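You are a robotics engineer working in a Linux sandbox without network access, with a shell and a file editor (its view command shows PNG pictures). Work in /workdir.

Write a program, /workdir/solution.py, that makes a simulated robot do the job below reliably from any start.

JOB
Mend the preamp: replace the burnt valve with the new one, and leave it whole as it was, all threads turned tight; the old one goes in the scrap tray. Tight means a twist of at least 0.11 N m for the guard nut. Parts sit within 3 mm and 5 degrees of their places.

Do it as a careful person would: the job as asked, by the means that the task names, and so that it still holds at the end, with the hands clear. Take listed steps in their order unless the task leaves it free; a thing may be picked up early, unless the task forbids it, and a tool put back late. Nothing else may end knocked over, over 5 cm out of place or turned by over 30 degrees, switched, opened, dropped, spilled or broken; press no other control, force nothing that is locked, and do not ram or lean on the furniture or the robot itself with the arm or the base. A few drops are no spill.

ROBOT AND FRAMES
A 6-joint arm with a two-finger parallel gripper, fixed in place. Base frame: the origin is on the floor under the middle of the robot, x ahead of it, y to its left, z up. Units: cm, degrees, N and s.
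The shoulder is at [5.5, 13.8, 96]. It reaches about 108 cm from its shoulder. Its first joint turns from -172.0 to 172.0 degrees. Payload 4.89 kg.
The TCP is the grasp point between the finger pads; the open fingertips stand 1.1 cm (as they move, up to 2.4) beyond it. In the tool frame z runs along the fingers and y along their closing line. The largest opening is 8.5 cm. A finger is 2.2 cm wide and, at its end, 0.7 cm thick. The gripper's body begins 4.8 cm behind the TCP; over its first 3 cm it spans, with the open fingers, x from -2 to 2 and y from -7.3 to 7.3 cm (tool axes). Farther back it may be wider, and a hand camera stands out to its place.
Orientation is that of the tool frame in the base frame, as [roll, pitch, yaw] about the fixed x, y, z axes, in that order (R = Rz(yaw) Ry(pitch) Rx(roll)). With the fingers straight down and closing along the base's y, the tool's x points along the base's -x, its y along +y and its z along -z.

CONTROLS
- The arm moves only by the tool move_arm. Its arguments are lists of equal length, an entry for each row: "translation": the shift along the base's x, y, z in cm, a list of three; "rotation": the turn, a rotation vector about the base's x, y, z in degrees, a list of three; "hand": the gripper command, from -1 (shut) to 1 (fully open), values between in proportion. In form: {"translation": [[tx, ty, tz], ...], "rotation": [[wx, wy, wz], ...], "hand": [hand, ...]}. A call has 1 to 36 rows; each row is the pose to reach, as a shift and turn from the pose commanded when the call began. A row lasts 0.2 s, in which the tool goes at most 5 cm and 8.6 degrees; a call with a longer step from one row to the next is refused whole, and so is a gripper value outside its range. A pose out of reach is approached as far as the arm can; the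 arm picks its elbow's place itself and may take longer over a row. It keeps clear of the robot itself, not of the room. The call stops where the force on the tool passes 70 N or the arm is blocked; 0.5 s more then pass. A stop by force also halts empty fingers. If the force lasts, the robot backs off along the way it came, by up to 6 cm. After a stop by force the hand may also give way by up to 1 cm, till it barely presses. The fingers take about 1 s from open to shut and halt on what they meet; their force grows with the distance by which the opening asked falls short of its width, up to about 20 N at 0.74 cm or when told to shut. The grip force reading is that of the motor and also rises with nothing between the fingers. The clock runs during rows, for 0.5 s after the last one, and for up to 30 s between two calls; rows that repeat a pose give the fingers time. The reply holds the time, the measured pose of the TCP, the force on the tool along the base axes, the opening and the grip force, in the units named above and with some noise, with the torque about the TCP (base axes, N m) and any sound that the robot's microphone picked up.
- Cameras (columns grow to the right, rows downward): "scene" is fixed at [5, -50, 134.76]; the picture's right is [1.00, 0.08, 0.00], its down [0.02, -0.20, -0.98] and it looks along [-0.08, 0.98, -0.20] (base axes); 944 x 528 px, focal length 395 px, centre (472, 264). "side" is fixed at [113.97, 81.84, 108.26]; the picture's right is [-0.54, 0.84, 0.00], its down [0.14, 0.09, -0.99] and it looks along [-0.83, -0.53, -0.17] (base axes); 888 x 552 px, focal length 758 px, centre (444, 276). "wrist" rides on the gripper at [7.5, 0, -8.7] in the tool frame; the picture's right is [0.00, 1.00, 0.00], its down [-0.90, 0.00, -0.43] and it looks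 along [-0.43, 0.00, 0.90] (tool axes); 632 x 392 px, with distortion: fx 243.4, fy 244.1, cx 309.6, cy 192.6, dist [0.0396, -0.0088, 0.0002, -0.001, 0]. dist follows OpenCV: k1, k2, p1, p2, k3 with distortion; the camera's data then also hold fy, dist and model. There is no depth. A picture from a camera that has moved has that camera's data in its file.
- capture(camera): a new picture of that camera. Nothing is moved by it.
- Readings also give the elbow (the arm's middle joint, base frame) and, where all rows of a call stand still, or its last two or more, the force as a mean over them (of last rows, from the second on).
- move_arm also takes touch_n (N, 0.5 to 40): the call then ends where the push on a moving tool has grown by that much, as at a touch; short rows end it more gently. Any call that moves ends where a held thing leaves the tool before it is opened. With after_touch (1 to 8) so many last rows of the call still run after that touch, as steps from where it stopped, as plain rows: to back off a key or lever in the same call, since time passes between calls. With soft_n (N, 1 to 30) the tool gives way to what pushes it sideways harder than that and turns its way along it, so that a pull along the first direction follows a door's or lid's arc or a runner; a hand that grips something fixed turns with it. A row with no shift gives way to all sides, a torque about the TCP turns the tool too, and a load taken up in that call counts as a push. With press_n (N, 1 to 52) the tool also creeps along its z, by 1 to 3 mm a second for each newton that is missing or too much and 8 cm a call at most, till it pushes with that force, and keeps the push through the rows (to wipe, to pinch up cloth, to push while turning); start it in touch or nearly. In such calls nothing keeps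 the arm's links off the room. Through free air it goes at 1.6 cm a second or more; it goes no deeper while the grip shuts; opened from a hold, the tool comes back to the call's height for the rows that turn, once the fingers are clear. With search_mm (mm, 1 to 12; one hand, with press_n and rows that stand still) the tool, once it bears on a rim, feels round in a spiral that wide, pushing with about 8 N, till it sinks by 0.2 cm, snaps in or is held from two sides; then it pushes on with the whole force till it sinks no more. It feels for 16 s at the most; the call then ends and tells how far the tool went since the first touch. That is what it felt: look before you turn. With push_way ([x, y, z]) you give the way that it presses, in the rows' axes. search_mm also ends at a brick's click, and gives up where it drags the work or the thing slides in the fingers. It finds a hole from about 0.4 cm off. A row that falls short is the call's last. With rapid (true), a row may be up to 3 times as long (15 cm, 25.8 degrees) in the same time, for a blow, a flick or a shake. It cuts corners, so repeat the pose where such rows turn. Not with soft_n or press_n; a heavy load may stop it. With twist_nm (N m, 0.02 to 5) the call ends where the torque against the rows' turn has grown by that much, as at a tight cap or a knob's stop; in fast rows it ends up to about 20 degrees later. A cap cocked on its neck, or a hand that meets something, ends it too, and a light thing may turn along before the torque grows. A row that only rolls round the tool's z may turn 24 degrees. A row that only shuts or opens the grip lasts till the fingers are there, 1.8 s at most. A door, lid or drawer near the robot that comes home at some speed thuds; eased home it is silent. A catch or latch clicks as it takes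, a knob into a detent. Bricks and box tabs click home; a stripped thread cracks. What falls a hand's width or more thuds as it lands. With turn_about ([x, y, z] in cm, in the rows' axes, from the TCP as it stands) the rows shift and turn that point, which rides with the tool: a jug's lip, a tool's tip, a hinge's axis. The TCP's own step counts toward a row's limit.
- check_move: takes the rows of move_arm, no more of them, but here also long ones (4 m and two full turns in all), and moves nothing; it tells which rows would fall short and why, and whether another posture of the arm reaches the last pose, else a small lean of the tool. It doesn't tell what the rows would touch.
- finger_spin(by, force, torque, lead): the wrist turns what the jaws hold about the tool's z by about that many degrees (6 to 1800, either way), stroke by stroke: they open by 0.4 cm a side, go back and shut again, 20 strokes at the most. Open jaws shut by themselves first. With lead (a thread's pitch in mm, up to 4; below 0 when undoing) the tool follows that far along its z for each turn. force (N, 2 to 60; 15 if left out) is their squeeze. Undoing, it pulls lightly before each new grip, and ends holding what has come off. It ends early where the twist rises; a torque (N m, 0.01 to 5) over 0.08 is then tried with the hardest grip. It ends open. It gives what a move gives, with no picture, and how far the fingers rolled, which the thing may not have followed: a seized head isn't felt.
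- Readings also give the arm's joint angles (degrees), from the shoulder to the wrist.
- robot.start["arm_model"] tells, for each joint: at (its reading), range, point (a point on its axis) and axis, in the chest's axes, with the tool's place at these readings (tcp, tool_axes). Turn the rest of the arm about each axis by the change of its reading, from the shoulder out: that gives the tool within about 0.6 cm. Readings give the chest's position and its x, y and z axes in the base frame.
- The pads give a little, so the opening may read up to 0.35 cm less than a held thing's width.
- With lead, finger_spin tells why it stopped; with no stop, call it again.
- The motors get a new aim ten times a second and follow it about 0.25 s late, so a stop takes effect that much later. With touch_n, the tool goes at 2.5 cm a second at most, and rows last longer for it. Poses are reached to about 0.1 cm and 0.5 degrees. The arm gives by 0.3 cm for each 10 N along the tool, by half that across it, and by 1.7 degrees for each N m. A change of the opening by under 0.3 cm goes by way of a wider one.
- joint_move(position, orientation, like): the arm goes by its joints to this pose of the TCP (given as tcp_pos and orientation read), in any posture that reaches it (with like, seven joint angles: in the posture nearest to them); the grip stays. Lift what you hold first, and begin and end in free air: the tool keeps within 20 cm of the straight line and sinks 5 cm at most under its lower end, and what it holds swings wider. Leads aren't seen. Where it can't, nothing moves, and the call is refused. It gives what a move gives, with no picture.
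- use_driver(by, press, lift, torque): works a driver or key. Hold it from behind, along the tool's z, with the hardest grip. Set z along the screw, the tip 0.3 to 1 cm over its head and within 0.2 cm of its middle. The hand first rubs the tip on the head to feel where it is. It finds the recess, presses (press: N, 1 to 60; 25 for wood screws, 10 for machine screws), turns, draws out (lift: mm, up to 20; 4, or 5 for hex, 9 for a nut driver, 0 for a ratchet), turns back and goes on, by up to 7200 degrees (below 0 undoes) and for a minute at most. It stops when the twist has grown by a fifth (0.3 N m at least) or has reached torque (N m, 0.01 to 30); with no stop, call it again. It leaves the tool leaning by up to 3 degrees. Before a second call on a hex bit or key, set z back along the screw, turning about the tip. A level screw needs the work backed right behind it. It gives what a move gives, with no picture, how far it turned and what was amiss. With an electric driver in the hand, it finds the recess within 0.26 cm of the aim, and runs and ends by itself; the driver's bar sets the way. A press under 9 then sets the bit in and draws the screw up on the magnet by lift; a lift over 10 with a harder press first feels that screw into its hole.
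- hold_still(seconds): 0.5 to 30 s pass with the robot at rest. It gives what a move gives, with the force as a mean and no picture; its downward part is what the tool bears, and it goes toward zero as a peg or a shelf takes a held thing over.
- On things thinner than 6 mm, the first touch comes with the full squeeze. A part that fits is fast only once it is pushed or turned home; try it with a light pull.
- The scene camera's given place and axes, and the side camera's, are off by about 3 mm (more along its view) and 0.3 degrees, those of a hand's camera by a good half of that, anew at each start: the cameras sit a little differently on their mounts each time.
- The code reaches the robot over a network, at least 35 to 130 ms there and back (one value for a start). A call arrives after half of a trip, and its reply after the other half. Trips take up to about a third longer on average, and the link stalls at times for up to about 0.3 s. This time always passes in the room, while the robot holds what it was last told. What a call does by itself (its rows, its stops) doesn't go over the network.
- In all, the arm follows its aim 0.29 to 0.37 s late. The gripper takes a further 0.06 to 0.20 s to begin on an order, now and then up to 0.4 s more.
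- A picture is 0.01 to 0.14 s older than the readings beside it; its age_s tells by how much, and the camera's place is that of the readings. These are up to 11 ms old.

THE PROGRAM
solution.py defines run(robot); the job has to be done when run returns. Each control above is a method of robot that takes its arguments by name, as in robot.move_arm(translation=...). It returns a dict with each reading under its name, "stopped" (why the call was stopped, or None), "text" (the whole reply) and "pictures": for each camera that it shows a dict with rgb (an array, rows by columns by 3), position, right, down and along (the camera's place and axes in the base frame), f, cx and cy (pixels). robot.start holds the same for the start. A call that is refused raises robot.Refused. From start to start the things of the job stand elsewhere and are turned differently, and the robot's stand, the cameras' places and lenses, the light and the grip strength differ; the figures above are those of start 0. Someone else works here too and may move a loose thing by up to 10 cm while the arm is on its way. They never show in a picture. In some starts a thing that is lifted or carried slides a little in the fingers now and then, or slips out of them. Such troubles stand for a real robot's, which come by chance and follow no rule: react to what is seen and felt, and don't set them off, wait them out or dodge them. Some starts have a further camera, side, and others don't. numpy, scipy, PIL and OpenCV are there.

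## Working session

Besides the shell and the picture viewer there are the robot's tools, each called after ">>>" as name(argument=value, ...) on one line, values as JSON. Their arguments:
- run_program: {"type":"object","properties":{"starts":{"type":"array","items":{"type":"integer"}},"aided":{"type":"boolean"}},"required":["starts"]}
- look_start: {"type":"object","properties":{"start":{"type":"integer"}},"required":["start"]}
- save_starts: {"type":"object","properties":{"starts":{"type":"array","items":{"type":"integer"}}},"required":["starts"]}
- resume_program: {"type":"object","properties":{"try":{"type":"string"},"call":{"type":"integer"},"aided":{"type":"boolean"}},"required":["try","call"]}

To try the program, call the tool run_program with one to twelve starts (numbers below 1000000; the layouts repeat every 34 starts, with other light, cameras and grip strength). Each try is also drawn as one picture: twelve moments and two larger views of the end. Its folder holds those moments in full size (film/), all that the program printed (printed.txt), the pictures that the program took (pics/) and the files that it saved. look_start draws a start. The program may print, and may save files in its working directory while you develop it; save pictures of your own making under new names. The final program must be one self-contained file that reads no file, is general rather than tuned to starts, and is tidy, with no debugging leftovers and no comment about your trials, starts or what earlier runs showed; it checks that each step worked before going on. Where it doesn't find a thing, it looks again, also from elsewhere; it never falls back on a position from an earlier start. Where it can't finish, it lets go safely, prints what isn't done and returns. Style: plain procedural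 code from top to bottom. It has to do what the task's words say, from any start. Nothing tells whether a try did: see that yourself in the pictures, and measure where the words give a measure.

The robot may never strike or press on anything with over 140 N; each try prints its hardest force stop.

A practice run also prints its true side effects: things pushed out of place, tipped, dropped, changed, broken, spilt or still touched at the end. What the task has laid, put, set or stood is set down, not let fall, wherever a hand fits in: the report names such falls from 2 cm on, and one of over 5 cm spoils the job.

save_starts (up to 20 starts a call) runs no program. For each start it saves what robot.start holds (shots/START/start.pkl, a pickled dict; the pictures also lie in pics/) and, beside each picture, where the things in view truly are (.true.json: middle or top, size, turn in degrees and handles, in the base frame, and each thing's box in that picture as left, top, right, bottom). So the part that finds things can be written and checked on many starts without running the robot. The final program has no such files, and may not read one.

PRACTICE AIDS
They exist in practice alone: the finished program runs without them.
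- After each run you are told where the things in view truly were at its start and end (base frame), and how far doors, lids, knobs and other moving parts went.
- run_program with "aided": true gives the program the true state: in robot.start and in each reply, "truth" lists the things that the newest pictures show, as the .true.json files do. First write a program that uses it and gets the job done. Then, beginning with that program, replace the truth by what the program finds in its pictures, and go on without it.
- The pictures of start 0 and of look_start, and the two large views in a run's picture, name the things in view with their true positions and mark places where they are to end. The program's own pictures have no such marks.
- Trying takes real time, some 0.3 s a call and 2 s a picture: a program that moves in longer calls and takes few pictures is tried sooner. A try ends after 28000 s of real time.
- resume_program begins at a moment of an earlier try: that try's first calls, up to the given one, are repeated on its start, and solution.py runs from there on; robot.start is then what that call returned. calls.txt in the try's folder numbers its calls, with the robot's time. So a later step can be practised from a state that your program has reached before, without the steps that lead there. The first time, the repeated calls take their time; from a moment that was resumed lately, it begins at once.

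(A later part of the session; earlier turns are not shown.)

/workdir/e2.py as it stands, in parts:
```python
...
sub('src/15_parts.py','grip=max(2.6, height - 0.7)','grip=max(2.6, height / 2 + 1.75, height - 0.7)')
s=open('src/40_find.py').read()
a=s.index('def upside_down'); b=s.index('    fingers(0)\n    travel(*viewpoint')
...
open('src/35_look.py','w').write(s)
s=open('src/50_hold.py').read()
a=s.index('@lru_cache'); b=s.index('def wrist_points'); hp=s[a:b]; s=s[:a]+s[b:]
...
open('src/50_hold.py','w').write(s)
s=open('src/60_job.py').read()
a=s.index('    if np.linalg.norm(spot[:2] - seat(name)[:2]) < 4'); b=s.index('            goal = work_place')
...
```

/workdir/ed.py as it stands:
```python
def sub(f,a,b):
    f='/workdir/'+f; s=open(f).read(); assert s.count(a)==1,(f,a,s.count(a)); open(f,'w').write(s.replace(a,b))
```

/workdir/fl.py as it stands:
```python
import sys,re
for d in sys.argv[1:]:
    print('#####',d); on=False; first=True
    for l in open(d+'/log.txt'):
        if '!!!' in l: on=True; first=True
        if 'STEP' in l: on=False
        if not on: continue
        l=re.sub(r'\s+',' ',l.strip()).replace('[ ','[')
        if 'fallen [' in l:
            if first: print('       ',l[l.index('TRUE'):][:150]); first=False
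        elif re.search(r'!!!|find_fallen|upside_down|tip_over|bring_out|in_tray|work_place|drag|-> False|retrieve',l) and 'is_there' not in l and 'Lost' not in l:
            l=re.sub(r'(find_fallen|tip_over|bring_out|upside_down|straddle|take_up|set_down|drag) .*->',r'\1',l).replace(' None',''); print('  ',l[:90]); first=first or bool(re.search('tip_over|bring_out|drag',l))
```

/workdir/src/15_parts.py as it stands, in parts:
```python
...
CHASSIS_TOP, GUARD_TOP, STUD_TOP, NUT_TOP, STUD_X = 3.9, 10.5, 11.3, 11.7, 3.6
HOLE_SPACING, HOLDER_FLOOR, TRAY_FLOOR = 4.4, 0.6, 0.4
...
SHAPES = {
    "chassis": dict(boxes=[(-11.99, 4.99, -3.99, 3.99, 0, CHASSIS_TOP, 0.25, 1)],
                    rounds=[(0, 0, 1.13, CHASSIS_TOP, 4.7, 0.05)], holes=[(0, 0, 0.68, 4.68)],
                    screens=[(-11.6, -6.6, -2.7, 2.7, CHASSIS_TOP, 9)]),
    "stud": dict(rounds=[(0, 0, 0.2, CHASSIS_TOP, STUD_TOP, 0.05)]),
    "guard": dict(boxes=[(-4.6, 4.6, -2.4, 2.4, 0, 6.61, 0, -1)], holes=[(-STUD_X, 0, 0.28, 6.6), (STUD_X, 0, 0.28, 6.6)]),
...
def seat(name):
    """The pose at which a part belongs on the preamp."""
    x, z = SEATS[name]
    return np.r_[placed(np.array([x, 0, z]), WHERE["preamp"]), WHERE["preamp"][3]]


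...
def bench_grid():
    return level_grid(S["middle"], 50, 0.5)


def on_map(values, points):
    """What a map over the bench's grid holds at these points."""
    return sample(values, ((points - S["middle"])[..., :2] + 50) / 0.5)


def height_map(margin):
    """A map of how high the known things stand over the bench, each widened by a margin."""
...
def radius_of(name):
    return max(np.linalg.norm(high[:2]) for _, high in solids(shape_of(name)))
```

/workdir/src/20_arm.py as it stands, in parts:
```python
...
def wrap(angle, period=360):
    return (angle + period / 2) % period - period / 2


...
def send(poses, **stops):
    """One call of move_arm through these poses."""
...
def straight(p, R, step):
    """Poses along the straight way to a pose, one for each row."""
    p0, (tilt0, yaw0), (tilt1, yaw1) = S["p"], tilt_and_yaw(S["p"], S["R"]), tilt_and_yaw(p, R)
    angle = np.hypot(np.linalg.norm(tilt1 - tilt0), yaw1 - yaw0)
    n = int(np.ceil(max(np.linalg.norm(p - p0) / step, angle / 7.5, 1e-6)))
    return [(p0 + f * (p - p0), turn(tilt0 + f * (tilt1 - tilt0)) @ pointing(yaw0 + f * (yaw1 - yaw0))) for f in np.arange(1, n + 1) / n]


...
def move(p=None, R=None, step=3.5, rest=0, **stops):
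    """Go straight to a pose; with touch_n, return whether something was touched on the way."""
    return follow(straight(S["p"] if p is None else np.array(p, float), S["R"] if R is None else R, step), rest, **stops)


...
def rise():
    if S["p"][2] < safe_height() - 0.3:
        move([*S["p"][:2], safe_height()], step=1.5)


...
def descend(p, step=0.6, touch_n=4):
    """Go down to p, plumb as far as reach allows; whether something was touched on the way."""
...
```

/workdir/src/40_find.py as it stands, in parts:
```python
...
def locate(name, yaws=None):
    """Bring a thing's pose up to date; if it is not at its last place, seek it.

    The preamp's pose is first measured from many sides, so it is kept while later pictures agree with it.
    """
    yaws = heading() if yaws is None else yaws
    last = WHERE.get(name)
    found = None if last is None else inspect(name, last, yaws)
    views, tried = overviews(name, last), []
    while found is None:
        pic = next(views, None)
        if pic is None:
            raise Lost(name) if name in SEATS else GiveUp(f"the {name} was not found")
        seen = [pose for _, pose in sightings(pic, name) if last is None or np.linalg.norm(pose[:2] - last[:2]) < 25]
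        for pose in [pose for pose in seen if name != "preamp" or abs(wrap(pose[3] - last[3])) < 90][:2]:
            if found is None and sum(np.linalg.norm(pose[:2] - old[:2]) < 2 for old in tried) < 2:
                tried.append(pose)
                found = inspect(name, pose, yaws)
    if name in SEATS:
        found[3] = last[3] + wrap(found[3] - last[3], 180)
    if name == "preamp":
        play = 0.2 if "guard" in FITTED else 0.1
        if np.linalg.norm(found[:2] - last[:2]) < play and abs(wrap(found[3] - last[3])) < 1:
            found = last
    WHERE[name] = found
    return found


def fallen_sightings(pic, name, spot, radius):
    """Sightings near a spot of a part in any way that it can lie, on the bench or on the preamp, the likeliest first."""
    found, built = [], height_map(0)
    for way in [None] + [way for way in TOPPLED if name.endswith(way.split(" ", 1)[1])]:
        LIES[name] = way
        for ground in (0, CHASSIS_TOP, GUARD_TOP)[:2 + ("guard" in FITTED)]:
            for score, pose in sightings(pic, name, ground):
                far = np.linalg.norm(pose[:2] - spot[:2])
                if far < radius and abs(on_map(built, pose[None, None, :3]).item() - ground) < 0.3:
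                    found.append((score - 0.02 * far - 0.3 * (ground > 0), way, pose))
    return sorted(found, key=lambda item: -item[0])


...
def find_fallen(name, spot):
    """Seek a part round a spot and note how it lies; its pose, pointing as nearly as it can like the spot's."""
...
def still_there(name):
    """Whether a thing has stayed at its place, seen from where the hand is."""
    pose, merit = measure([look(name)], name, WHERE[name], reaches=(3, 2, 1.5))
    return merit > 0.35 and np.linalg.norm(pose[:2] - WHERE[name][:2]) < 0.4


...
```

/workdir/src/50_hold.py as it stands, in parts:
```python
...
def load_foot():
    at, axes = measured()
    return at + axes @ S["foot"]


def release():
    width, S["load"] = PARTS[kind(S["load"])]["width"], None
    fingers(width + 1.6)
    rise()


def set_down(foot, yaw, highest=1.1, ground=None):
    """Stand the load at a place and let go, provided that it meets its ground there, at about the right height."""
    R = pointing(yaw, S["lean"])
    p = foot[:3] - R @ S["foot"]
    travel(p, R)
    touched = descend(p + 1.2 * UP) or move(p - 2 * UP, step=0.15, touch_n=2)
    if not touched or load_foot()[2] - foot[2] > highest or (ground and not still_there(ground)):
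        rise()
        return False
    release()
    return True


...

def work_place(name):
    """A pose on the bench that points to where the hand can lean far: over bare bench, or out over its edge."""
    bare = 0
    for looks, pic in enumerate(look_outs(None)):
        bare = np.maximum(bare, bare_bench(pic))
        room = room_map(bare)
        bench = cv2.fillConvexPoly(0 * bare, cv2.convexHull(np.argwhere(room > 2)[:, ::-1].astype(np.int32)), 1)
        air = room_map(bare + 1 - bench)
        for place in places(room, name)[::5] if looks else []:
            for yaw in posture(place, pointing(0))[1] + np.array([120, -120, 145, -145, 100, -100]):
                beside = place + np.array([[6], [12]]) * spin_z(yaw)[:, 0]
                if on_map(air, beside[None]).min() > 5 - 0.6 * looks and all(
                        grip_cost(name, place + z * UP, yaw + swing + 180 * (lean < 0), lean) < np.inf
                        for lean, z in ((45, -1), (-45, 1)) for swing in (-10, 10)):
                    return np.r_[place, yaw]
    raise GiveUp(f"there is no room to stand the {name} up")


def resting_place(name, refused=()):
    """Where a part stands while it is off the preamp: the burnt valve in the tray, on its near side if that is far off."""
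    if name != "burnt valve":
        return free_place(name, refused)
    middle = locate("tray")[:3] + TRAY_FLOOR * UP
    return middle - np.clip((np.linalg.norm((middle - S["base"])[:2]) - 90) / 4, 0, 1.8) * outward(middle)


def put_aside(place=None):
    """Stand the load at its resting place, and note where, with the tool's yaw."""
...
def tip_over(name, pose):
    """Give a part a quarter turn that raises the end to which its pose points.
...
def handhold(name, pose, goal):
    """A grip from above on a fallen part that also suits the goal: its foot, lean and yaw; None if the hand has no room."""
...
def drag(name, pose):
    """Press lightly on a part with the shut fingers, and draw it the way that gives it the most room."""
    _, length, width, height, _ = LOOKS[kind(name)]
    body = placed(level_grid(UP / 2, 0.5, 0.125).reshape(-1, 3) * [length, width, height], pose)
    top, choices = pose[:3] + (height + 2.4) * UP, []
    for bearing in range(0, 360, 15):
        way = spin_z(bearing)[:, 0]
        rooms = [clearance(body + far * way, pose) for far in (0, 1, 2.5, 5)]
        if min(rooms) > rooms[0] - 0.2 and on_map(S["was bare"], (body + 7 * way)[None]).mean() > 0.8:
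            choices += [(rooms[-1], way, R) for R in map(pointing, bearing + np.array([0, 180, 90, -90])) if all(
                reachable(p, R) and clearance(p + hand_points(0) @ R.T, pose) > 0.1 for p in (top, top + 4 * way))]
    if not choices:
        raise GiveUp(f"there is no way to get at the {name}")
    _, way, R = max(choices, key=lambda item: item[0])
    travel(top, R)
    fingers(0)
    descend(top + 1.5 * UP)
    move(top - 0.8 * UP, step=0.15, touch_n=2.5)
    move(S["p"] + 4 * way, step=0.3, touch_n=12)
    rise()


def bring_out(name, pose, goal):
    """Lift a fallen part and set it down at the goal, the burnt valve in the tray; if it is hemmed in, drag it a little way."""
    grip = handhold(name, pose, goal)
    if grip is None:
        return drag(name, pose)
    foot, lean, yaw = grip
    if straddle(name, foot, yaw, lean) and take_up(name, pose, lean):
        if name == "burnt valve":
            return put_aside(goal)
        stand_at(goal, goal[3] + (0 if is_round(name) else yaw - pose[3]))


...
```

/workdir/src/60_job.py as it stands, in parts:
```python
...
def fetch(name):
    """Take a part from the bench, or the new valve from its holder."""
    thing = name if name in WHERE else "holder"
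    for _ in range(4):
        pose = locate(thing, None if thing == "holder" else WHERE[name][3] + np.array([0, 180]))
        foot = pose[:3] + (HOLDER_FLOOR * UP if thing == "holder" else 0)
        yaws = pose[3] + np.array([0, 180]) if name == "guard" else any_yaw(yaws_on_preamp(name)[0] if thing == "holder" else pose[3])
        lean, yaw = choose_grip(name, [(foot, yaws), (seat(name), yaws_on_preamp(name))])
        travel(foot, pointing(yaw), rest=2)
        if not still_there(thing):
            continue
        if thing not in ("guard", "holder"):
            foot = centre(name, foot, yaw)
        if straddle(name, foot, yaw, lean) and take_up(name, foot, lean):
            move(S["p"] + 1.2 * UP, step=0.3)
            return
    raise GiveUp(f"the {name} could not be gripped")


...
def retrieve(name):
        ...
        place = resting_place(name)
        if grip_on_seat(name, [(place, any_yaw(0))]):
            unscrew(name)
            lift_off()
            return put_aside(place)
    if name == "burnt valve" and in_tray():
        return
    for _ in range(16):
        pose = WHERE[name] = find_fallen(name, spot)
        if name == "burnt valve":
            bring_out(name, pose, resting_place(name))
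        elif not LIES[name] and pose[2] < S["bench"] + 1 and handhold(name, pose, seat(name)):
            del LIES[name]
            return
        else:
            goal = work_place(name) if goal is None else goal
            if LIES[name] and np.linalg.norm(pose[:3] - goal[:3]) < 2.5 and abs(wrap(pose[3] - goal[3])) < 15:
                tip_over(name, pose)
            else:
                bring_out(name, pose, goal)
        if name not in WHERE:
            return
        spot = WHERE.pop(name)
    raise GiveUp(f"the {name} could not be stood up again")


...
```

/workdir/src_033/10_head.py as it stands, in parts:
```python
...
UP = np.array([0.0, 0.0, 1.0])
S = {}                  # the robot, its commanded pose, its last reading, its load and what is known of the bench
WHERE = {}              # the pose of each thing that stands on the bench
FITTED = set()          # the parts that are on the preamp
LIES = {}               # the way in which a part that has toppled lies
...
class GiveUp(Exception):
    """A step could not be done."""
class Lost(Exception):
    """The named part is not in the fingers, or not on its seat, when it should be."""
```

View /workdir/pics/v.png

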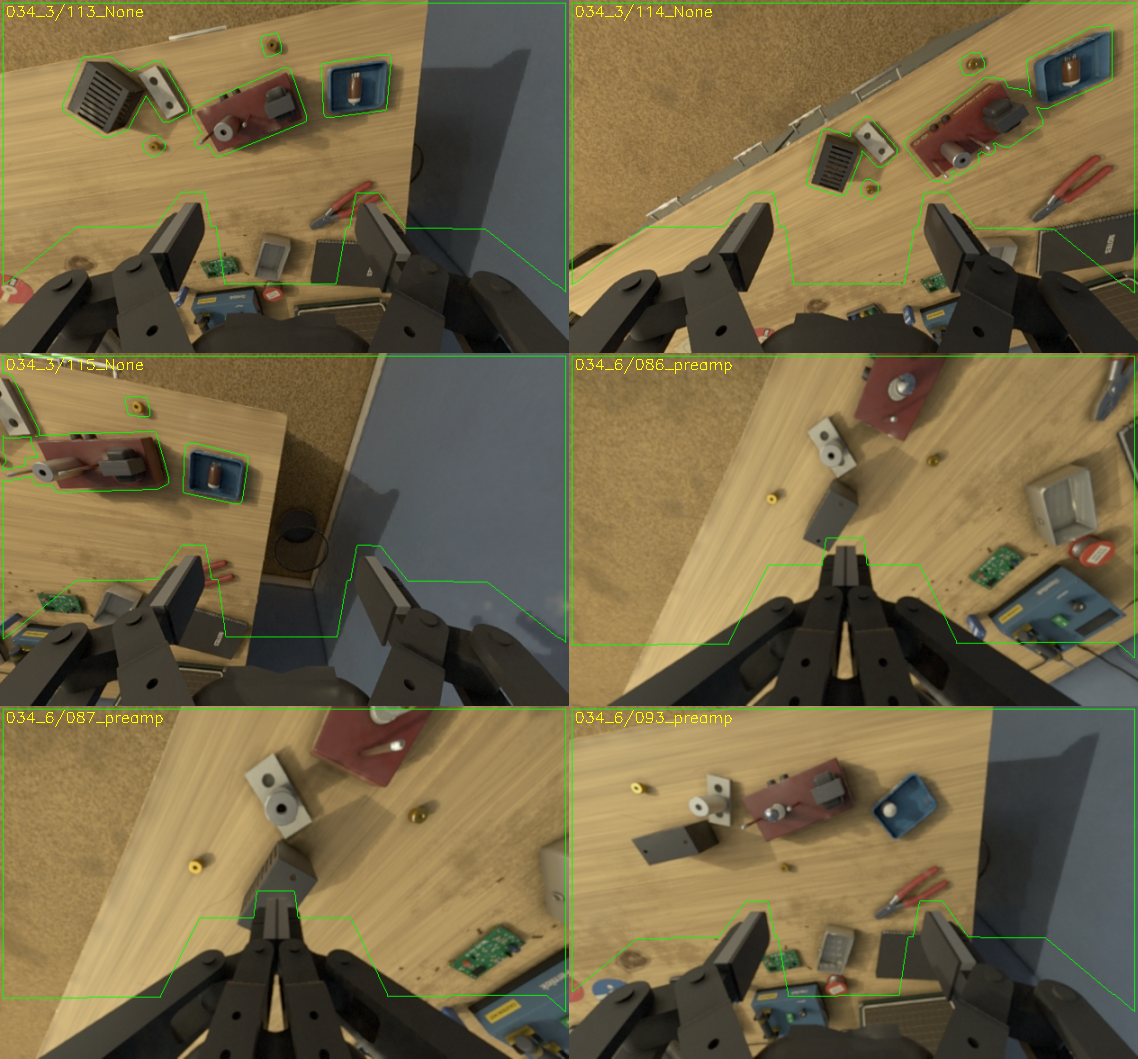

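```bash
cd /workdir && cp -r src src_034 && cat ed.py && cat > e3.py <<'EOF'
from ed import sub
sub('src/50_hold.py','''    touched = descend(p + 1.2 * UP) or move(p - 2 * UP, step=0.15, touch_n=2)
    if not touched or load_foot()[2] - foot[2] > highest or (ground and not still_there(ground)):
        rise()
        return False
    release()
    return True
''','''    touched = ground and descend(np.r_[p[:2], max(p[2] + 1.2, S["bench"] + 6.5)])
    if not ground or still_there(ground):
        touched = touched or descend(p + 1.2 * UP) or move(p - 2 * UP, step=0.15, touch_n=2)
        if touched and load_foot()[2] - foot[2] <= highest:
            release()
            return True
    rise()
    return False
''')
sub('src/50_hold.py','''    move(S["p"] + 4 * way, step=0.3, touch_n=12)
''','''    send(straight(S["p"] + 4 * way, R, step=0.3), press_n=4)
''')
sub('src/50_hold.py','''def work_place(name):
    """A pose on the bench that points to where the hand can lean far: over bare bench, or out over its edge."""
    bare = 0
''','''def work_place(name, pose):
    """A pose for a fallen part that points to where the hand can lean far: over bare bench, or out over its edge."""
    bare = S["was bare"] * (height_map(1) == 0) * (np.linalg.norm(bench_grid() - pose[:3], axis=2) < radius_of(name) + 3)
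''')
sub('src/60_job.py','''        pose = WHERE[name] = find_fallen(name, spot)
        if name == "burnt valve":
            bring_out(name, pose, resting_place(name))
        elif not LIES[name] and pose[2] < S["bench"] + 1 and handhold(name, pose, seat(name)):
            del LIES[name]
            return
        else:
            goal = work_place(name) if goal is None else goal
            if LIES[name] and np.linalg.norm(pose[:3] - goal[:3]) < 2.5 and abs(wrap(pose[3] - goal[3])) < 15:
                tip_over(name, pose)
            else:
                bring_out(name, pose, goal)
''','''        pose = find_fallen(name, spot)
        if name != "burnt valve" and not LIES[name] and pose[2] < S["bench"] + 1 and handhold(name, pose, seat(name)):
            del LIES[name]
            WHERE[name] = pose
            return
        if name == "burnt valve":
            goal = np.r_[resting_place(name), pose[3] + 180]
        elif goal is None:
            goal = work_place(name, pose)
        WHERE[name] = pose
        if LIES[name] and np.linalg.norm(pose[:3] - goal[:3]) < 2.5 and abs(wrap(pose[3] - goal[3])) < 15:
            tip_over(name, pose)
        else:
            bring_out(name, pose, goal)
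''')
sub('src/50_hold.py','''            return put_aside(goal)
''','''            return put_aside(goal[:3])
''')
sub('src/60_job.py','''    raise GiveUp(f"the {name} could not be gripped")
''','''    raise Lost(name)
''')
sub('src/40_find.py','''    """Sightings near a spot of a part in any way that it can lie, on the bench or on the preamp, the likeliest first."""''',
'''    """Sightings near a spot of a part in any way that it can lie, on the bench, the holder or the preamp, the likeliest first."""''')
sub('src/40_find.py','''        for ground in (0, CHASSIS_TOP, GUARD_TOP)[:2 + ("guard" in FITTED)]:''','''        for ground in (0, HOLDER_TOP, CHASSIS_TOP, GUARD_TOP)[:3 + ("guard" in FITTED)]:''')
sub('src/40_find.py','''                if far < radius and abs(on_map(built, pose[None, None, :3]).item() - ground) < 0.3:''',
'''                below = on_map(built, pose[None, None, :3]).item()
                if far < radius and (abs(below - ground) < 0.3 or (ground == HOLDER_TOP and abs(below - 5.8) < 0.3)):''')
EOF
grep -n "1\.2" src/15_parts.py src/40_find.py
```

```text
def sub(f,a,b):
    f='/workdir/'+f; s=open(f).read(); assert s.count(a)==1,(f,a,s.count(a)); open(f,'w').write(s.replace(a,b))
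src/15_parts.py:15:    "nut": dict(rounds=[(0, 0, 0.82, 0, 1.2, 0.01)], holes=[(0, 0, 0.28, 1.2)]),
src/15_parts.py:18:    "holder": dict(boxes=[(-1.8, 6.2, -1.8, 1.8, 0, 1.2, 0.02, -1)], holes=[(HOLE_SPACING, 0, 0.66, 1.2)],
src/15_parts.py:19:                   screens=[(-1, 1, -1, 1, 1.2, 5.8)]),
src/15_parts.py:53:    "nut": ("brass", 1.7, 1.7, 1.2, np.zeros(3)),
src/15_parts.py:55:    "holder": ("pale", 8, 3.6, 1.2, np.array([HOLE_SPACING / 2, 0, 0])),
src/15_parts.py:60:    "lying nut": ("brass", 1.2, 1.64, 1.64, 0.82),
src/15_parts.py:118:    boxes, tip = [], np.interp(narrow, (3, 5.5, 8.5), (2.4, 2, 1.2))
src/40_find.py:16:    grid = level_grid(place + drop * (R[:, 2] * [0.6, 0.6, 0] - UP), min(1.2 * drop, 50), cell)
src/40_find.py:61:        ring = np.stack([HOLE_SPACING + 1.05 * np.cos(angle), 1.05 * np.sin(angle), 1.2 + 0 * angle], 1)
src/40_find.py:79:    nudges = [(0, 0, 0), (0, 0.2, 0), (0, -0.2, 0), (0, 0, 1.2), (0, 0, -1.2)] + [(x, 0, 0) for x in (-0.9, -0.55, -0.2, 0.2, 0.55, 0.9)]
src/40_find.py:245:        if move(pose[:3] + (GUARD_TOP + 1.2) * UP, step=0.15, touch_n=2):
```

```bash
cd /workdir && python3 - <<'EOF'
s=open('e3.py').read()
i=s.index("sub('src/40_find.py','''                if far < radius and abs(on_map")
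s=s[:i]+'''
sub('src/15_parts.py','HOLE_SPACING, HOLDER_FLOOR, TRAY_FLOOR = 4.4, 0.6, 0.4','HOLE_SPACING, HOLDER_TOP, HOLDER_FLOOR, TRAY_FLOOR = 4.4, 1.2, 0.6, 0.4')
sub('src/15_parts.py',"""    "holder": dict(boxes=[(-1.8, 6.2, -1.8, 1.8, 0, 1.2, 0.02, -1)], holes=[(HOLE_SPACING, 0, 0.66, 1.2)],
                   screens=[(-1, 1, -1, 1, 1.2, 5.8)]),
""","""    "holder": dict(boxes=[(-1.8, 6.2, -1.8, 1.8, 0, HOLDER_TOP, 0.02, -1)], holes=[(HOLE_SPACING, 0, 0.66, HOLDER_TOP)]),
    "spare": dict(screens=[(-1, 1, -1, 1, HOLDER_TOP, 5.8)]),
""")
sub('src/15_parts.py','"holder": ("pale", 8, 3.6, 1.2,','"holder": ("pale", 8, 3.6, HOLDER_TOP,')
sub('src/40_find.py','1.05 * np.sin(angle), 1.2 + 0 * angle]','1.05 * np.sin(angle), HOLDER_TOP + 0 * angle]')
sub('src/15_parts.py',"""    if name == "preamp":
        pieces = [(SHAPES["chassis"]""","""    if name == "holder" and S["stocked"]:
        pieces.append((SHAPES["spare"], 0, 0))
    if name == "preamp":
        pieces = [(SHAPES["chassis"]""")
sub('src/50_hold.py',"""    WHERE.pop(name, None)
    FITTED.discard(name)
    return True
""","""    S["stocked"] &= name != "new valve"
    WHERE.pop(name, None)
    FITTED.discard(name)
    return True
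""")
sub('src/60_job.py','width=8.5, load=None, heard=""','width=8.5, load=None, stocked=True, heard=""')
sub('lab.py',"load=None,heard=''","load=None,stocked=True,heard=''")
'''
open('e3.py','w').write(s)
EOF
python3 e3.py && ./mk.sh && sed -n '/^def set_down/,/^def room_map/p' src/50_hold.py
```

```text
def set_down(foot, yaw, highest=1.1, ground=None):
    """Stand the load at a place and let go, provided that it meets its ground there, at about the right height."""
    R = pointing(yaw, S["lean"])
    p = foot[:3] - R @ S["foot"]
    travel(p, R)
    touched = ground and descend(np.r_[p[:2], max(p[2] + 1.2, S["bench"] + 6.5)])
    if not ground or still_there(ground):
        touched = touched or descend(p + 1.2 * UP) or move(p - 2 * UP, step=0.15, touch_n=2)
        if touched and load_foot()[2] - foot[2] <= highest:
            release()
            return True
    rise()
    return False


def room_map(free):
```

>>> run_program(starts=[12,16,17,13,18,10,14,15,19,9,11,0], aided=true)

```text
start 12: the program ran to its end; ended at 1686 s after 545 calls; force stops 0; side effects: none; picture: runs/035_start12/film.png
truly, at the start (base frame, cm): valve preamp middle [51.2, 49.9, 81.6], turned -50.0 degrees; valve shield middle [53.8, 47.4, 82.8], turned -50.0 degrees; valve guard middle [53.8, 47.4, 83.2], turned -50.0 degrees; new valve middle [68.7, 37.7, 79.2], turned -32.0 degrees; guard nut middle [51.5, 50.2, 87.1], turned -50.0 degrees; guard nut middle [56.1, 44.6, 87.1], turned -50.0 degrees; scrap top [63.5, 55.8, 76.4], turned -54.0 degrees
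truly, at the end (base frame, cm): valve preamp middle [51.2, 49.8, 81.6], turned -51.0 degrees; valve shield middle [53.7, 47.4, 82.8], turned -50.0 degrees; valve guard middle [53.7, 47.3, 83.2], turned -51.0 degrees; new valve middle [53.7, 47.4, 82.7], turned -32.0 degrees; guard nut middle [51.5, 50.1, 87.1], turned -55.0 degrees; guard nut middle [56.0, 44.6, 87.1], turned -180.0 degrees; burnt valve middle [63.4, 55.9, 79.0], turned -50.0 degrees; scrap top [63.5, 55.9, 76.4], turned -54.0 degrees; scrap tray middle [63.5, 55.9, 77.1], turned -54.0 degrees; valve holder middle [69.9, 39.5, 76.6], turned -32.0 degrees; pliers middle [63.5, 74.2, 76.8], turned -17.0 degrees; tool drawer middle [66.8, 43.5, 62.3], slid to 0.0 (shut 0.0, open 32.0)
truly, parts that move: tool drawer slides from 0 (shut) to 320 (open) mm: 0 at the start, 0 to 0 on the way, 0 at the end; heat knob turns from 0 (shut) to 270 (open) degrees: 0 at the start, 0 to 0 on the way, 0 at the end; cleaning cupboard door turns from 0 (shut) to 100 (open) degrees: 0 at the start, 0 to 0 on the way, 0 at the end
Done: the new valve is in, the preamp is closed and tight, and the burnt valve is in the scrap tray.
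t 1686.3 real 2115

start 16: the program ran to its end; ended at 1526 s after 452 calls; force stops 0; side effects: none; picture: runs/035_start16/film.png
truly, at the start (base frame, cm): valve preamp middle [66.7, 29.4, 81.6], turned -46.0 degrees; valve shield middle [69.5, 27.2, 82.8], turned -46.0 degrees; valve guard middle [69.5, 27.2, 83.2], turned -46.0 degrees; new valve middle [65.7, 44.8, 79.2], turned -45.0 degrees; guard nut middle [67.0, 29.8, 87.1], turned -46.0 degrees; guard nut middle [72.0, 24.6, 87.1], turned -46.0 degrees; scrap top [57.8, 55.9, 76.4], turned 151.0 degrees
truly, at the end (base frame, cm): valve preamp middle [66.8, 29.4, 81.6], turned -46.0 degrees; valve shield middle [69.5, 27.1, 82.8], turned -60.0 degrees; valve guard middle [69.5, 27.1, 83.2], turned -46.0 degrees; new valve middle [69.5, 27.2, 82.7], turned -45.0 degrees; guard nut middle [67.0, 29.8, 87.1], turned -57.0 degrees; guard nut middle [72.0, 24.6, 87.1], turned -54.0 degrees; burnt valve middle [57.7, 55.7, 79.0], turned -46.0 degrees; scrap top [57.8, 55.9, 76.4], turned 151.0 degrees; valve holder middle [67.3, 46.4, 76.6], turned -45.0 degrees; scrap tray middle [57.8, 55.9, 77.1], turned 151.0 degrees
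truly, parts that move: tool drawer slides from 0 (shut) to 320 (open) mm: 0 at the start, 0 to 0 on the way, 0 at the end; heat knob turns from 0 (shut) to 270 (open) degrees: 0 at the start, 0 to 0 on the way, 0 at the end; lead drawer slides from 0 (shut) to 320 (open) mm: 0 at the start, 0 to 0 on the way, 0 at the end
Done: the new valve is in, the preamp is closed and tight, and the burnt valve is in the scrap tray.
t 1526.3 real 1928

start 17: the program ran to its end; ended at 1501 s after 444 calls; force stops 0; side effects: none; picture: runs/035_start17/film.png
truly, at the start (base frame, cm): valve preamp middle [72.0, 38.8, 81.6], turned -37.0 degrees; valve shield middle [75.0, 37.0, 82.8], turned -37.0 degrees; valve guard middle [75.0, 37.0, 83.2], turned -37.0 degrees; new valve middle [80.9, 22.1, 79.2], turned -54.0 degrees; guard nut middle [72.2, 39.2, 87.1], turned -37.0 degrees; guard nut middle [77.9, 34.8, 87.1], turned -37.0 degrees; scrap top [56.6, 54.7, 76.4], turned -26.0 degrees; scrap tray middle [56.6, 54.7, 77.1], turned -26.0 degrees
truly, at the end (base frame, cm): valve preamp middle [72.0, 38.8, 81.6], turned -37.0 degrees; valve shield middle [75.1, 37.0, 82.8], turned -36.0 degrees; valve guard middle [75.0, 36.9, 83.2], turned -37.0 degrees; new valve middle [75.0, 37.0, 82.7], turned -54.0 degrees; guard nut middle [72.2, 39.1, 87.1], turned 165.0 degrees; guard nut middle [77.9, 34.8, 87.1], turned -48.0 degrees; burnt valve middle [56.6, 54.7, 79.0], turned -37.0 degrees; scrap top [56.6, 54.7, 76.4], turned -26.0 degrees; valve holder middle [82.6, 23.4, 76.6], turned -54.0 degrees; pliers middle [74.1, 63.6, 76.8], turned -17.0 degrees; scrap tray middle [56.6, 54.7, 77.1], turned -26.0 degrees; open pedal shell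 middle [95.1, 59.0, 77.8], turned -69.0 degrees; tool drawer middle [77.4, 32.9, 62.3], slid to 0.0 (shut 0.0, open 32.0); pedal circuit board middle [107.1, 50.6, 77.0], turned -41.0 degrees
truly, parts that move: tool drawer slides from 0 (shut) to 320 (open) mm: 0 at the start, 0 to 0 on the way, 0 at the end; heat knob turns from 0 (shut) to 270 (open) degrees: 0 at the start, 0 to 0 on the way, 0 at the end
Done: the new valve is in, the preamp is closed and tight, and the burnt valve is in the scrap tray.
t 1500.7 real 1919

start 13: the program ran to its end; ended at 1221 s after 431 calls; force stops 0; side effects: none; picture: runs/035_start13/film.png
truly, at the start (base frame, cm): valve preamp middle [76.0, 41.0, 81.6], turned 1.0 degrees; valve shield middle [79.5, 41.5, 82.8], turned 1.0 degrees; valve guard middle [79.5, 41.5, 83.2], turned 1.0 degrees; new valve middle [85.5, 32.1, 79.2], turned -65.0 degrees; guard nut middle [75.9, 41.4, 87.1], turned 1.0 degrees; guard nut middle [83.1, 41.5, 87.1], turned 1.0 degrees; scrap top [62.0, 51.8, 76.4], turned -55.0 degrees
truly, at the end (base frame, cm): valve preamp middle [76.0, 41.0, 81.6], turned 1.0 degrees; valve shield middle [79.4, 41.4, 82.8], turned 4.0 degrees; valve guard middle [79.5, 41.4, 83.2], turned 1.0 degrees; new valve middle [79.5, 41.4, 82.7], turned -65.0 degrees; guard nut middle [73.9, 41.4, 80.9], turned -173.0 degrees; guard nut middle [79.0, 27.5, 76.6], turned 154.0 degrees; burnt valve middle [61.8, 51.9, 79.0], turned 1.0 degrees; scrap top [62.0, 51.8, 76.4], turned -55.0 degrees; valve holder middle [87.4, 32.9, 76.6], turned -65.0 degrees
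truly, parts that move: tool drawer slides from 0 (shut) to 320 (open) mm: 0 at the start, 0 to 0 on the way, 0 at the end; cleaning cupboard door turns from 0 (shut) to 100 (open) degrees: 0 at the start, 0 to 0 on the way, 0 at the end
Stopped: there is no way to get at the inner nut. Not done: put on the inner nut; put on the outer nut.
t 1220.5 real 1671

start 18: the program ran to its end; ended at 1498 s after 471 calls; force stops 0; side effects: none; picture: runs/035_start18/film.png
truly, at the start (base frame, cm): valve preamp middle [69.6, 56.6, 81.6], turned -60.0 degrees; valve shield middle [71.7, 53.8, 82.8], turned -60.0 degrees; valve guard middle [71.7, 53.8, 83.2], turned -60.0 degrees; new valve middle [76.7, 39.4, 79.2], turned -68.0 degrees; guard nut middle [69.9, 56.9, 87.1], turned -60.0 degrees; guard nut middle [73.6, 50.7, 87.1], turned -60.0 degrees; scrap top [87.7, 62.5, 76.4], turned 86.0 degrees
truly, at the end (base frame, cm): valve preamp middle [69.6, 56.6, 81.6], turned -60.0 degrees; valve shield middle [71.8, 53.8, 82.8], turned -62.0 degrees; valve guard middle [71.9, 53.8, 83.2], turned -60.0 degrees; new valve middle [71.7, 53.8, 82.7], turned -68.0 degrees; guard nut middle [69.9, 56.9, 87.1], turned -146.0 degrees; guard nut middle [73.6, 50.7, 87.1], turned -73.0 degrees; burnt valve middle [86.3, 61.4, 79.0], turned -120.0 degrees; scrap top [87.7, 62.5, 76.4], turned 86.0 degrees; valve holder middle [78.7, 40.2, 76.6], turned -68.0 degrees; scrap tray middle [87.7, 62.5, 77.1], turned 86.0 degrees; pliers middle [77.6, 81.3, 76.8], turned -17.0 degrees; tool drawer middle [80.9, 50.5, 62.3], slid to 0.0 (shut 0.0, open 32.0)
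truly, parts that move: tool drawer slides from 0 (shut) to 320 (open) mm: 0 at the start, 0 to 0 on the way, 0 at the end; cleaning cupboard door turns from 0 (shut) to 100 (open) degrees: 0 at the start, 0 to 0 on the way, 0 at the end; heat knob turns from 0 (shut) to 270 (open) degrees: 0 at the start, 0 to 0 on the way, 0 at the end
Done: the new valve is in, the preamp is closed and tight, and the burnt valve is in the scrap tray.
t 1497.5 real 1920

start 10: the program ran to its end; ended at 1713 s after 550 calls; force stops 0; side effects: none; picture: runs/035_start10/film.png
truly, at the start (base frame, cm): valve preamp middle [74.5, 55.6, 81.6], turned -36.0 degrees; valve shield middle [77.5, 53.8, 82.8], turned -36.0 degrees; valve guard middle [77.5, 53.8, 83.2], turned -36.0 degrees; new valve middle [87.7, 47.1, 79.2], turned -45.0 degrees; guard nut middle [74.6, 55.9, 87.1], turned -36.0 degrees; guard nut middle [80.4, 51.7, 87.1], turned -36.0 degrees; scrap top [62.1, 66.0, 76.4], turned -36.0 degrees
truly, at the end (base frame, cm): valve preamp middle [74.5, 55.5, 81.6], turned -37.0 degrees; valve shield middle [77.6, 53.8, 82.8], turned -34.0 degrees; valve guard middle [77.6, 53.8, 83.2], turned -37.0 degrees; new valve middle [77.6, 53.8, 82.7], turned -105.0 degrees; guard nut middle [74.7, 55.9, 87.1], turned -79.0 degrees; guard nut middle [80.5, 51.6, 87.1], turned -67.0 degrees; burnt valve middle [62.2, 65.9, 79.0], turned -37.0 degrees; scrap top [62.1, 66.0, 76.4], turned -36.0 degrees; valve holder middle [89.3, 48.7, 76.6], turned -45.0 degrees; scrap tray middle [62.1, 66.0, 77.1], turned -36.0 degrees; pliers middle [77.6, 81.3, 76.8], turned -17.0 degrees; tool drawer middle [80.9, 50.5, 62.3], slid to 0.0 (shut 0.0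, open 32.0); open pedal shell middle [98.6, 76.7, 77.8], turned -69.0 degrees
truly, parts that move: tool drawer slides from 0 (shut) to 320 (open) mm: 0 at the start, 0 to 0 on the way, 0 at the end; heat knob turns from 0 (shut) to 270 (open) degrees: 0 at the start, 0 to 0 on the way, 0 at the end
Done: the new valve is in, the preamp is closed and tight, and the burnt valve is in the scrap tray.
t 1712.5 real 2255

start 14: the program ran to its end; ended at 1545 s after 459 calls; force stops 0; side effects: none; picture: runs/035_start14/film.png
truly, at the start (base frame, cm): valve preamp middle [59.6, 41.0, 81.6], turned -45.0 degrees; valve shield middle [62.3, 38.8, 82.8], turned -45.0 degrees; valve guard middle [62.3, 38.8, 83.2], turned -45.0 degrees; new valve middle [70.3, 43.6, 79.2], turned -20.0 degrees; guard nut middle [59.8, 41.3, 87.1], turned -45.0 degrees; guard nut middle [64.9, 36.2, 87.1], turned -45.0 degrees; scrap top [52.2, 63.1, 76.4], turned -67.0 degrees
truly, at the end (base frame, cm): valve preamp middle [59.6, 41.0, 81.6], turned -45.0 degrees; valve shield middle [62.3, 38.8, 82.8], turned -44.0 degrees; valve guard middle [62.3, 38.8, 83.2], turned -45.0 degrees; new valve middle [62.3, 38.8, 82.7], turned -19.0 degrees; guard nut middle [59.8, 41.3, 87.1], turned -63.0 degrees; guard nut middle [64.9, 36.2, 87.1], turned 142.0 degrees; burnt valve middle [52.1, 63.1, 79.0], turned -46.0 degrees; scrap top [52.2, 63.1, 76.4], turned -67.0 degrees; valve holder middle [71.0, 45.7, 76.6], turned -20.0 degrees; scrap tray middle [52.2, 63.1, 77.1], turned -67.0 degrees; tool drawer middle [70.3, 39.9, 62.3], slid to 0.0 (shut 0.0, open 32.0); pliers middle [67.0, 70.7, 76.8], turned -17.0 degrees
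truly, parts that move: tool drawer slides from 0 (shut) to 320 (open) mm: 0 at the start, 0 to 0 on the way, 0 at the end; heat knob turns from 0 (shut) to 270 (open) degrees: 0 at the start, 0 to 0 on the way, 0 at the end; lead drawer slides from 0 (shut) to 320 (open) mm: 0 at the start, 0 to 0 on the way, 0 at the end
Done: the new valve is in, the preamp is closed and tight, and the burnt valve is in the scrap tray.
t 1545.2 real 1979

start 15: the program ran to its end; ended at 1541 s after 477 calls; force stops 0; side effects: none; picture: runs/035_start15/film.png
truly, at the start (base frame, cm): valve preamp middle [76.9, 44.8, 81.6], turned -24.0 degrees; valve shield middle [80.2, 43.8, 82.8], turned -24.0 degrees; valve guard middle [80.2, 43.8, 83.2], turned -24.0 degrees; new valve middle [87.6, 33.9, 79.2], turned -41.0 degrees; guard nut middle [76.9, 45.2, 87.1], turned -24.0 degrees; guard nut middle [83.5, 42.3, 87.1], turned -24.0 degrees; scrap top [60.4, 42.9, 76.4], turned -48.0 degrees; scrap tray middle [60.4, 42.9, 77.1], turned -48.0 degrees
truly, at the end (base frame, cm): valve preamp middle [76.9, 44.8, 81.6], turned -24.0 degrees; valve shield middle [80.3, 43.8, 82.8], turned -22.0 degrees; valve guard middle [80.2, 43.7, 83.2], turned -24.0 degrees; new valve middle [80.2, 43.7, 82.7], turned -40.0 degrees; guard nut middle [76.9, 45.2, 87.1], turned -39.0 degrees; guard nut middle [83.5, 42.3, 87.1], turned -43.0 degrees; burnt valve middle [60.5, 42.8, 79.0], turned -24.0 degrees; scrap top [60.4, 42.9, 76.4], turned -48.0 degrees; valve holder middle [89.0, 35.5, 76.6], turned -41.0 degrees; scrap tray middle [60.4, 42.9, 77.1], turned -48.0 degrees; pliers middle [77.6, 67.1, 76.8], turned -17.0 degrees; open pedal shell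 middle [98.6, 62.6, 77.8], turned -69.0 degrees; pedal circuit board middle [110.7, 54.1, 77.0], turned -41.0 degrees; tool drawer middle [80.9, 36.4, 62.3], slid to 0.0 (shut 0.0, open 32.0)
truly, parts that move: tool drawer slides from 0 (shut) to 320 (open) mm: 0 at the start, 0 to 0 on the way, 0 at the end; heat knob turns from 0 (shut) to 270 (open) degrees: 0 at the start, 0 to 0 on the way, 0 at the end; cleaning cupboard door turns from 0 (shut) to 100 (open) degrees: 0 at the start, 0 to 0 on the way, 0 at the end
Done: the new valve is in, the preamp is closed and tight, and the burnt valve is in the scrap tray.
t 1541.4 real 1975

start 19: the program ran to its end; ended at 1571 s after 480 calls; force stops 0; side effects: none; picture: runs/035_start19/film.png
truly, at the start (base frame, cm): valve preamp middle [67.3, 46.9, 81.6], turned -51.0 degrees; valve shield middle [69.9, 44.5, 82.8], turned -51.0 degrees; valve guard middle [69.9, 44.5, 83.2], turned -51.0 degrees; new valve middle [58.0, 36.5, 79.2], turned -20.0 degrees; guard nut middle [67.6, 47.3, 87.1], turned -51.0 degrees; guard nut middle [72.2, 41.7, 87.1], turned -51.0 degrees; scrap top [50.1, 46.7, 76.4], turned -14.0 degrees; valve holder middle [58.8, 38.6, 76.6], turned -20.0 degrees
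truly, at the end (base frame, cm): valve preamp middle [67.3, 46.9, 81.6], turned -51.0 degrees; valve shield middle [69.8, 44.5, 82.8], turned -49.0 degrees; valve guard middle [69.8, 44.6, 83.2], turned -50.0 degrees; new valve middle [69.9, 44.5, 82.7], turned -20.0 degrees; guard nut middle [67.6, 47.3, 87.1], turned -68.0 degrees; guard nut middle [72.1, 41.7, 87.1], turned -73.0 degrees; burnt valve middle [50.0, 46.7, 79.0], turned -51.0 degrees; scrap top [50.1, 46.8, 76.4], turned -14.0 degrees; valve holder middle [58.8, 38.6, 76.6], turned -20.0 degrees; scrap tray middle [50.1, 46.8, 77.1], turned -14.0 degrees; open pedal shell middle [88.0, 66.1, 77.8], turned -69.0 degrees; pliers middle [67.0, 70.7, 76.8], turned -17.0 degrees; tool drawer middle [70.3, 40.0, 62.3], slid to 0.0 (shut 0.0, open 32.0); pedal circuit board middle [100.0, 57.7, 77.0], turned -41.0 degrees
truly, parts that move: tool drawer slides from 0 (shut) to 320 (open) mm: 0 at the start, 0 to 0 on the way, 0 at the end; heat knob turns from 0 (shut) to 270 (open) degrees: 0 at the start, 0 to 0 on the way, 0 at the end; soldering station switch turns from -12 (shut) to 12 (open) degrees: -12 at the start, -12 to -12 on the way, -12 at the end; lead drawer slides from 0 (shut) to 320 (open) mm: 0 at the start, 0 to 0 on the way, 0 at the end
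Done: the new valve is in, the preamp is closed and tight, and the burnt valve is in the scrap tray.
t 1571.1 real 1985

start 9: the program ran to its end; ended at 1457 s after 440 calls; force stops 0; side effects: none; picture: runs/035_start9/film.png
truly, at the start (base frame, cm): valve preamp middle [59.7, 49.9, 81.6], turned -75.0 degrees; valve shield middle [61.0, 46.6, 82.8], turned -75.0 degrees; valve guard middle [61.0, 46.6, 83.2], turned -75.0 degrees; new valve middle [75.1, 44.7, 79.2], turned -64.0 degrees; guard nut middle [60.1, 50.1, 87.1], turned -75.0 degrees; guard nut middle [61.9, 43.1, 87.1], turned -75.0 degrees; scrap top [50.3, 67.6, 76.4], turned -52.0 degrees
truly, at the end (base frame, cm): valve preamp middle [59.7, 49.8, 81.6], turned -76.0 degrees; valve shield middle [61.0, 46.5, 82.8], turned -74.0 degrees; valve guard middle [61.0, 46.5, 83.2], turned -75.0 degrees; new valve middle [61.0, 46.6, 82.7], turned -64.0 degrees; guard nut middle [60.1, 50.0, 87.1], turned -87.0 degrees; guard nut middle [61.9, 43.1, 87.1], turned -93.0 degrees; burnt valve middle [50.0, 67.8, 79.0], turned -75.0 degrees; scrap top [50.3, 67.6, 76.4], turned -52.0 degrees; valve holder middle [77.1, 45.6, 76.6], turned -64.0 degrees; scrap tray middle [50.3, 67.6, 77.1], turned -52.0 degrees; tool drawer middle [70.3, 47.0, 62.3], slid to 0.0 (shut 0.0, open 32.0); pliers middle [67.0, 77.7, 76.8], turned -17.0 degrees
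truly, parts that move: tool drawer slides from 0 (shut) to 320 (open) mm: 0 at the start, 0 to 0 on the way, 0 at the end; cleaning cupboard door turns from 0 (shut) to 100 (open) degrees: 0 at the start, 0 to 0 on the way, 0 at the end
Done: the new valve is in, the preamp is closed and tight, and the burnt valve is in the scrap tray.
t 1457.2 real 1903

start 11: the program ran to its end; ended at 1504 s after 440 calls; force stops 0; side effects: none; picture: runs/035_start11/film.png
truly, at the start (base frame, cm): valve preamp middle [80.4, 43.5, 81.6], turned -44.0 degrees; valve shield middle [83.2, 41.3, 82.8], turned -44.0 degrees; valve guard middle [83.2, 41.3, 83.2], turned -44.0 degrees; new valve middle [65.5, 27.5, 79.2], turned -54.0 degrees; guard nut middle [80.7, 43.8, 87.1], turned -44.0 degrees; guard nut middle [85.8, 38.8, 87.1], turned -44.0 degrees; scrap top [57.8, 39.3, 76.4], turned -13.0 degrees
truly, at the end (base frame, cm): valve preamp middle [80.4, 43.4, 81.6], turned -45.0 degrees; valve shield middle [83.2, 41.3, 82.8], turned -43.0 degrees; valve guard middle [83.2, 41.3, 83.2], turned -44.0 degrees; new valve middle [83.2, 41.3, 82.7], turned -55.0 degrees; guard nut middle [80.6, 43.8, 87.1], turned -68.0 degrees; guard nut middle [85.7, 38.7, 87.1], turned -68.0 degrees; burnt valve middle [57.7, 39.2, 79.0], turned -44.0 degrees; scrap top [57.8, 39.3, 76.4], turned -13.0 degrees; valve holder middle [67.3, 28.8, 76.6], turned -54.0 degrees; open pedal shell middle [95.1, 59.1, 77.8], turned -69.0 degrees; scrap tray middle [57.8, 39.3, 77.1], turned -13.0 degrees; pedal circuit board middle [107.1, 50.6, 77.0], turned -41.0 degrees; pliers middle [74.1, 63.6, 76.8], turned -17.0 degrees; tool drawer middle [77.4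, 32.9, 62.3], slid to 0.0 (shut 0.0, open 32.0); heat knob middle [113.5, 61.9, 82.2], turned to 0.0 degrees (shut 0.0, open 270.0)
truly, parts that move: tool drawer slides from 0 (shut) to 320 (open) mm: 0 at the start, 0 to 0 on the way, 0 at the end; heat knob turns from 0 (shut) to 270 (open) degrees: 0 at the start, 0 to 0 on the way, 0 at the end; soldering station switch turns from -12 (shut) to 12 (open) degrees: -12 at the start, -12 to -12 on the way, -12 at the end
Done: the new valve is in, the preamp is closed and tight, and the burnt valve is in the scrap tray.
t 1503.8 real 1915

start 0: the program ran to its end; ended at 1626 s after 420 calls; force stops 0; side effects: none; picture: runs/035_start0/film.png
truly, at the start (base frame, cm): valve preamp middle [60.1, 46.7, 81.6], turned -79.0 degrees; valve shield middle [61.2, 43.4, 82.8], turned -79.0 degrees; valve guard middle [61.2, 43.4, 83.2], turned -79.0 degrees; new valve middle [71.9, 39.1, 79.2], turned -59.0 degrees; guard nut middle [60.5, 46.9, 87.1], turned -79.0 degrees; guard nut middle [61.9, 39.8, 87.1], turned -79.0 degrees; scrap top [42.7, 60.4, 76.4], turned -56.0 degrees; valve holder middle [73.8, 40.3, 76.6], turned -59.0 degrees
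truly, at the end (base frame, cm): valve preamp middle [60.1, 46.7, 81.6], turned -79.0 degrees; valve shield middle [61.2, 43.3, 82.8], turned -81.0 degrees; valve guard middle [61.1, 43.4, 83.2], turned -79.0 degrees; new valve middle [61.2, 43.3, 82.7], turned -59.0 degrees; guard nut middle [60.5, 46.9, 87.1], turned -92.0 degrees; guard nut middle [61.9, 39.8, 87.1], turned -100.0 degrees; burnt valve middle [42.6, 60.4, 79.0], turned -78.0 degrees; scrap top [42.7, 60.4, 76.4], turned -56.0 degrees; valve holder middle [73.8, 40.3, 76.6], turned -59.0 degrees; scrap tray middle [42.7, 60.4, 77.1], turned -56.0 degrees; tool drawer middle [66.8, 43.5, 62.3], slid to 0.0 (shut 0.0, open 32.0); pliers middle [63.5, 74.2, 76.8], turned -17.0 degrees
truly, parts that move: tool drawer slides from 0 (shut) to 320 (open) mm: 0 at the start, 0 to 0 on the way, 0 at the end; cleaning cupboard door turns from 0 (shut) to 100 (open) degrees: 0 at the start, 0 to 0 on the way, 0 at the end; heat knob turns from 0 (shut) to 270 (open) degrees: 0 at the start, 0 to 0 on the way, 0 at the end
Done: the new valve is in, the preamp is closed and tight, and the burnt valve is in the scrap tray.
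t 1625.5 real 2184
```

```bash
cd /workdir && python3 sm.py runs/035_* && python3 fl.py runs/035_start13 runs/035_start12 runs/035_start10
```

```text
035_start0  | survey | -outer | -inner | -guard | -shield | -burnt | +new .59 s-0.01 .49 -.00S -.00 | +shield s+0.00 .79 .33 .10 | +guard 1.11 s+0.01 .03 .02 | +inner .83 s+0.03 .46 .46 | +outer .82 s+0.02 .46 .46 END 1625.5
035_start10  | survey | -outer | -inner | -guard | -shield | -burnt | +new .60 s+0.00 .60 .11 .00S | +shield s+0.00 .81 .82 .83 .02 .02 | +guard 1.12 s+0.02 .93 1.03 1.03 .30 -.01 | +inner .78 s-0.02 .82 .81 .73 .64 .49 | +outer .80 s+0.00 .80 .73 .80 .80 .65 .74 .81 .48 .48 END 1712.5
035_start11  | survey | -outer | -inner | -guard | -shield | -burnt | +new .58 s-0.02 .01S .01 | +shield s+0.00 .79 -.00 -.00 | +guard 1.13 s+0.03 -.02 -.02 | +inner .78 s-0.02 .50 .50 | +outer .81 s+0.01 .48 .48 END 1503.8
035_start12  | survey | -outer | -inner | -guard | -shield | -burnt | +new .62 s+0.02 .52 .00S -.01 | +shield s+0.00 .02 .00 | +guard 1.10 s+0.00 1.03 1.08 1.00 .20 .02 | +inner .80 s+0.00 .68 .49 .49 | +outer [1288.0 Lost outer nut] .79 s-0.01 .79 .49 .49 END 1686.3
035_start13  | survey | -outer | -inner | -guard | -shield | -burnt | +new .60 s+0.00 -.01S -.01 | +shield s+0.00 .80 .11 .10 | +guard 1.09 s-0.01 .01 .01 | +inner .58 s-0.22 .70 .47 .68 [1073.9 GiveUp the inner nut did not turn down tight] !take_up@1109.5 !take_up@1132.3 !take_up@1162.0 [1162.0 Lost inner nut] !take_up@1188.9 [1211.4 GiveUp there is no way to get at the inner nut or its place] [1211.4 GiveUp there is no way to get at the inner nut] END 1220.5
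035_start14  | survey | -outer | -inner | -guard | -shield | -burnt | +new .61 s+0.01 .10 .01S | +shield s+0.00 .01 .01 | +guard 1.14 s+0.04 .01 -.00 | +inner .81 s+0.01 .80 .49 .49 | +outer .81 s+0.01 .69 .78 .81 .72 .66 .79 .49 .49 END 1545.2
035_start15  | survey | -outer | -inner | -guard | -shield | -burnt | +new .61 s+0.01 .33 .59 -.01S -.02 | +shield s+0.00 .79 .07 .01 | +guard 1.11 s+0.01 -.01 -.01 | +inner .82 s+0.02 .80 .51 .51 | +outer .79 s-0.01 .83 .52 .52 END 1541.4
035_start16  | survey | -outer | -inner | -guard | -shield | -burnt | +new .60 s+0.00 .32 .01S .02 | +shield s+0.00 -.00 -.00 | +guard 1.12 s+0.02 -.01 -.03 | +inner .79 s-0.01 .49 .49 | +outer .80 s+0.00 .47 .47 END 1526.3
035_start17  | survey | -outer | -inner | -guard | -shield | -burnt | +new .59 s-0.01 .35 .14 .02S | +shield s+0.00 .08 .08 | +guard 1.09 s-0.01 .01 .01 | +inner .80 s+0.00 .51 .60 | +outer .65 s-0.15 .73 .79 .49 .49 END 1500.7
035_start18  | survey | -outer | -inner | -guard | -shield | -burnt | +new .56 s-0.04 .51 .64 .27 .02S | +shield s+0.00 .11 .10 | +guard 1.08 s-0.02 .30 .02 | +inner .81 s+0.01 .48 .48 | +outer .79 s-0.01 .80 .79 .82 .50 .50 END 1497.5
035_start19  | survey | -outer | -inner | -guard | -shield | -burnt | +new .58 s-0.02 .44 .03S .03 | +shield s+0.00 .11 .11 | +guard !straddle@897.3 ?guard@899.1 1.09 s-0.01 1.09 .01 .00 | +inner .81 s+0.01 .47 .47 | +outer .81 s+0.01 .47 .47 END 1571.1
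035_start9  | survey | -outer | -inner | -guard | -shield | -burnt | +new .61 s+0.01 -.00S -.00 | +shield s+0.00 .80 -.01 -.01 | +guard 1.11 s+0.01 .54 -.02 | +inner .78 s-0.02 .52 .52 | +outer .77 s-0.03 .51 .51 END 1457.2
##### runs/035_start13
   1073.9 !!! GiveUp the inner nut did not turn down tight
   1109.5 take_up False
   1132.3 take_up False
   1162.0 take_up False
   1188.9 take_up False
        TRUE [([73.9, 41.4, 80.9], -173.0, 40), ([79.0, 27.5, 76.6], 154.0, 0)]
   1197.3 find_fallen [73.42 41.15 79.9 21.17]
   1211.4 work_place inner nut [73.42 41.15 79.9 21.17] -> [89.42 18.43 76. -116.57]
   1211.4 !!! GiveUp there is no way to get at the inner nut or its place
   1211.4 !!! GiveUp there is no way to get at the inner nut
##### runs/035_start12
        TRUE [([51.5, 50.2, 87.1], -55.0, 0), ([50.9, 64.8, 76.9], 13.0, 90)]
   1297.5 find_fallen [50.91 64.72 76. 101.89]
   1312.4 work_place outer nut [50.91 64.72 76. 101.89] -> [58.74 34.35 76. -99.2 ]
   1350.0 bring_out
        TRUE [([51.5, 50.2, 87.1], -55.0, 0), ([59.0, 34.3, 76.9], 171.0, 90)]
   1357.7 find_fallen [59. 34.24 76. -98.95]
   1403.2 tip_over
        TRUE [([51.5, 50.2, 87.1], -55.0, 0), ([59.0, 34.2, 76.6], 36.0, 0)]
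   1411.6 find_fallen [59.02 34.16 76. 81.05]
   1411.6 retrieve outer nut ->
##### runs/035_start10
```

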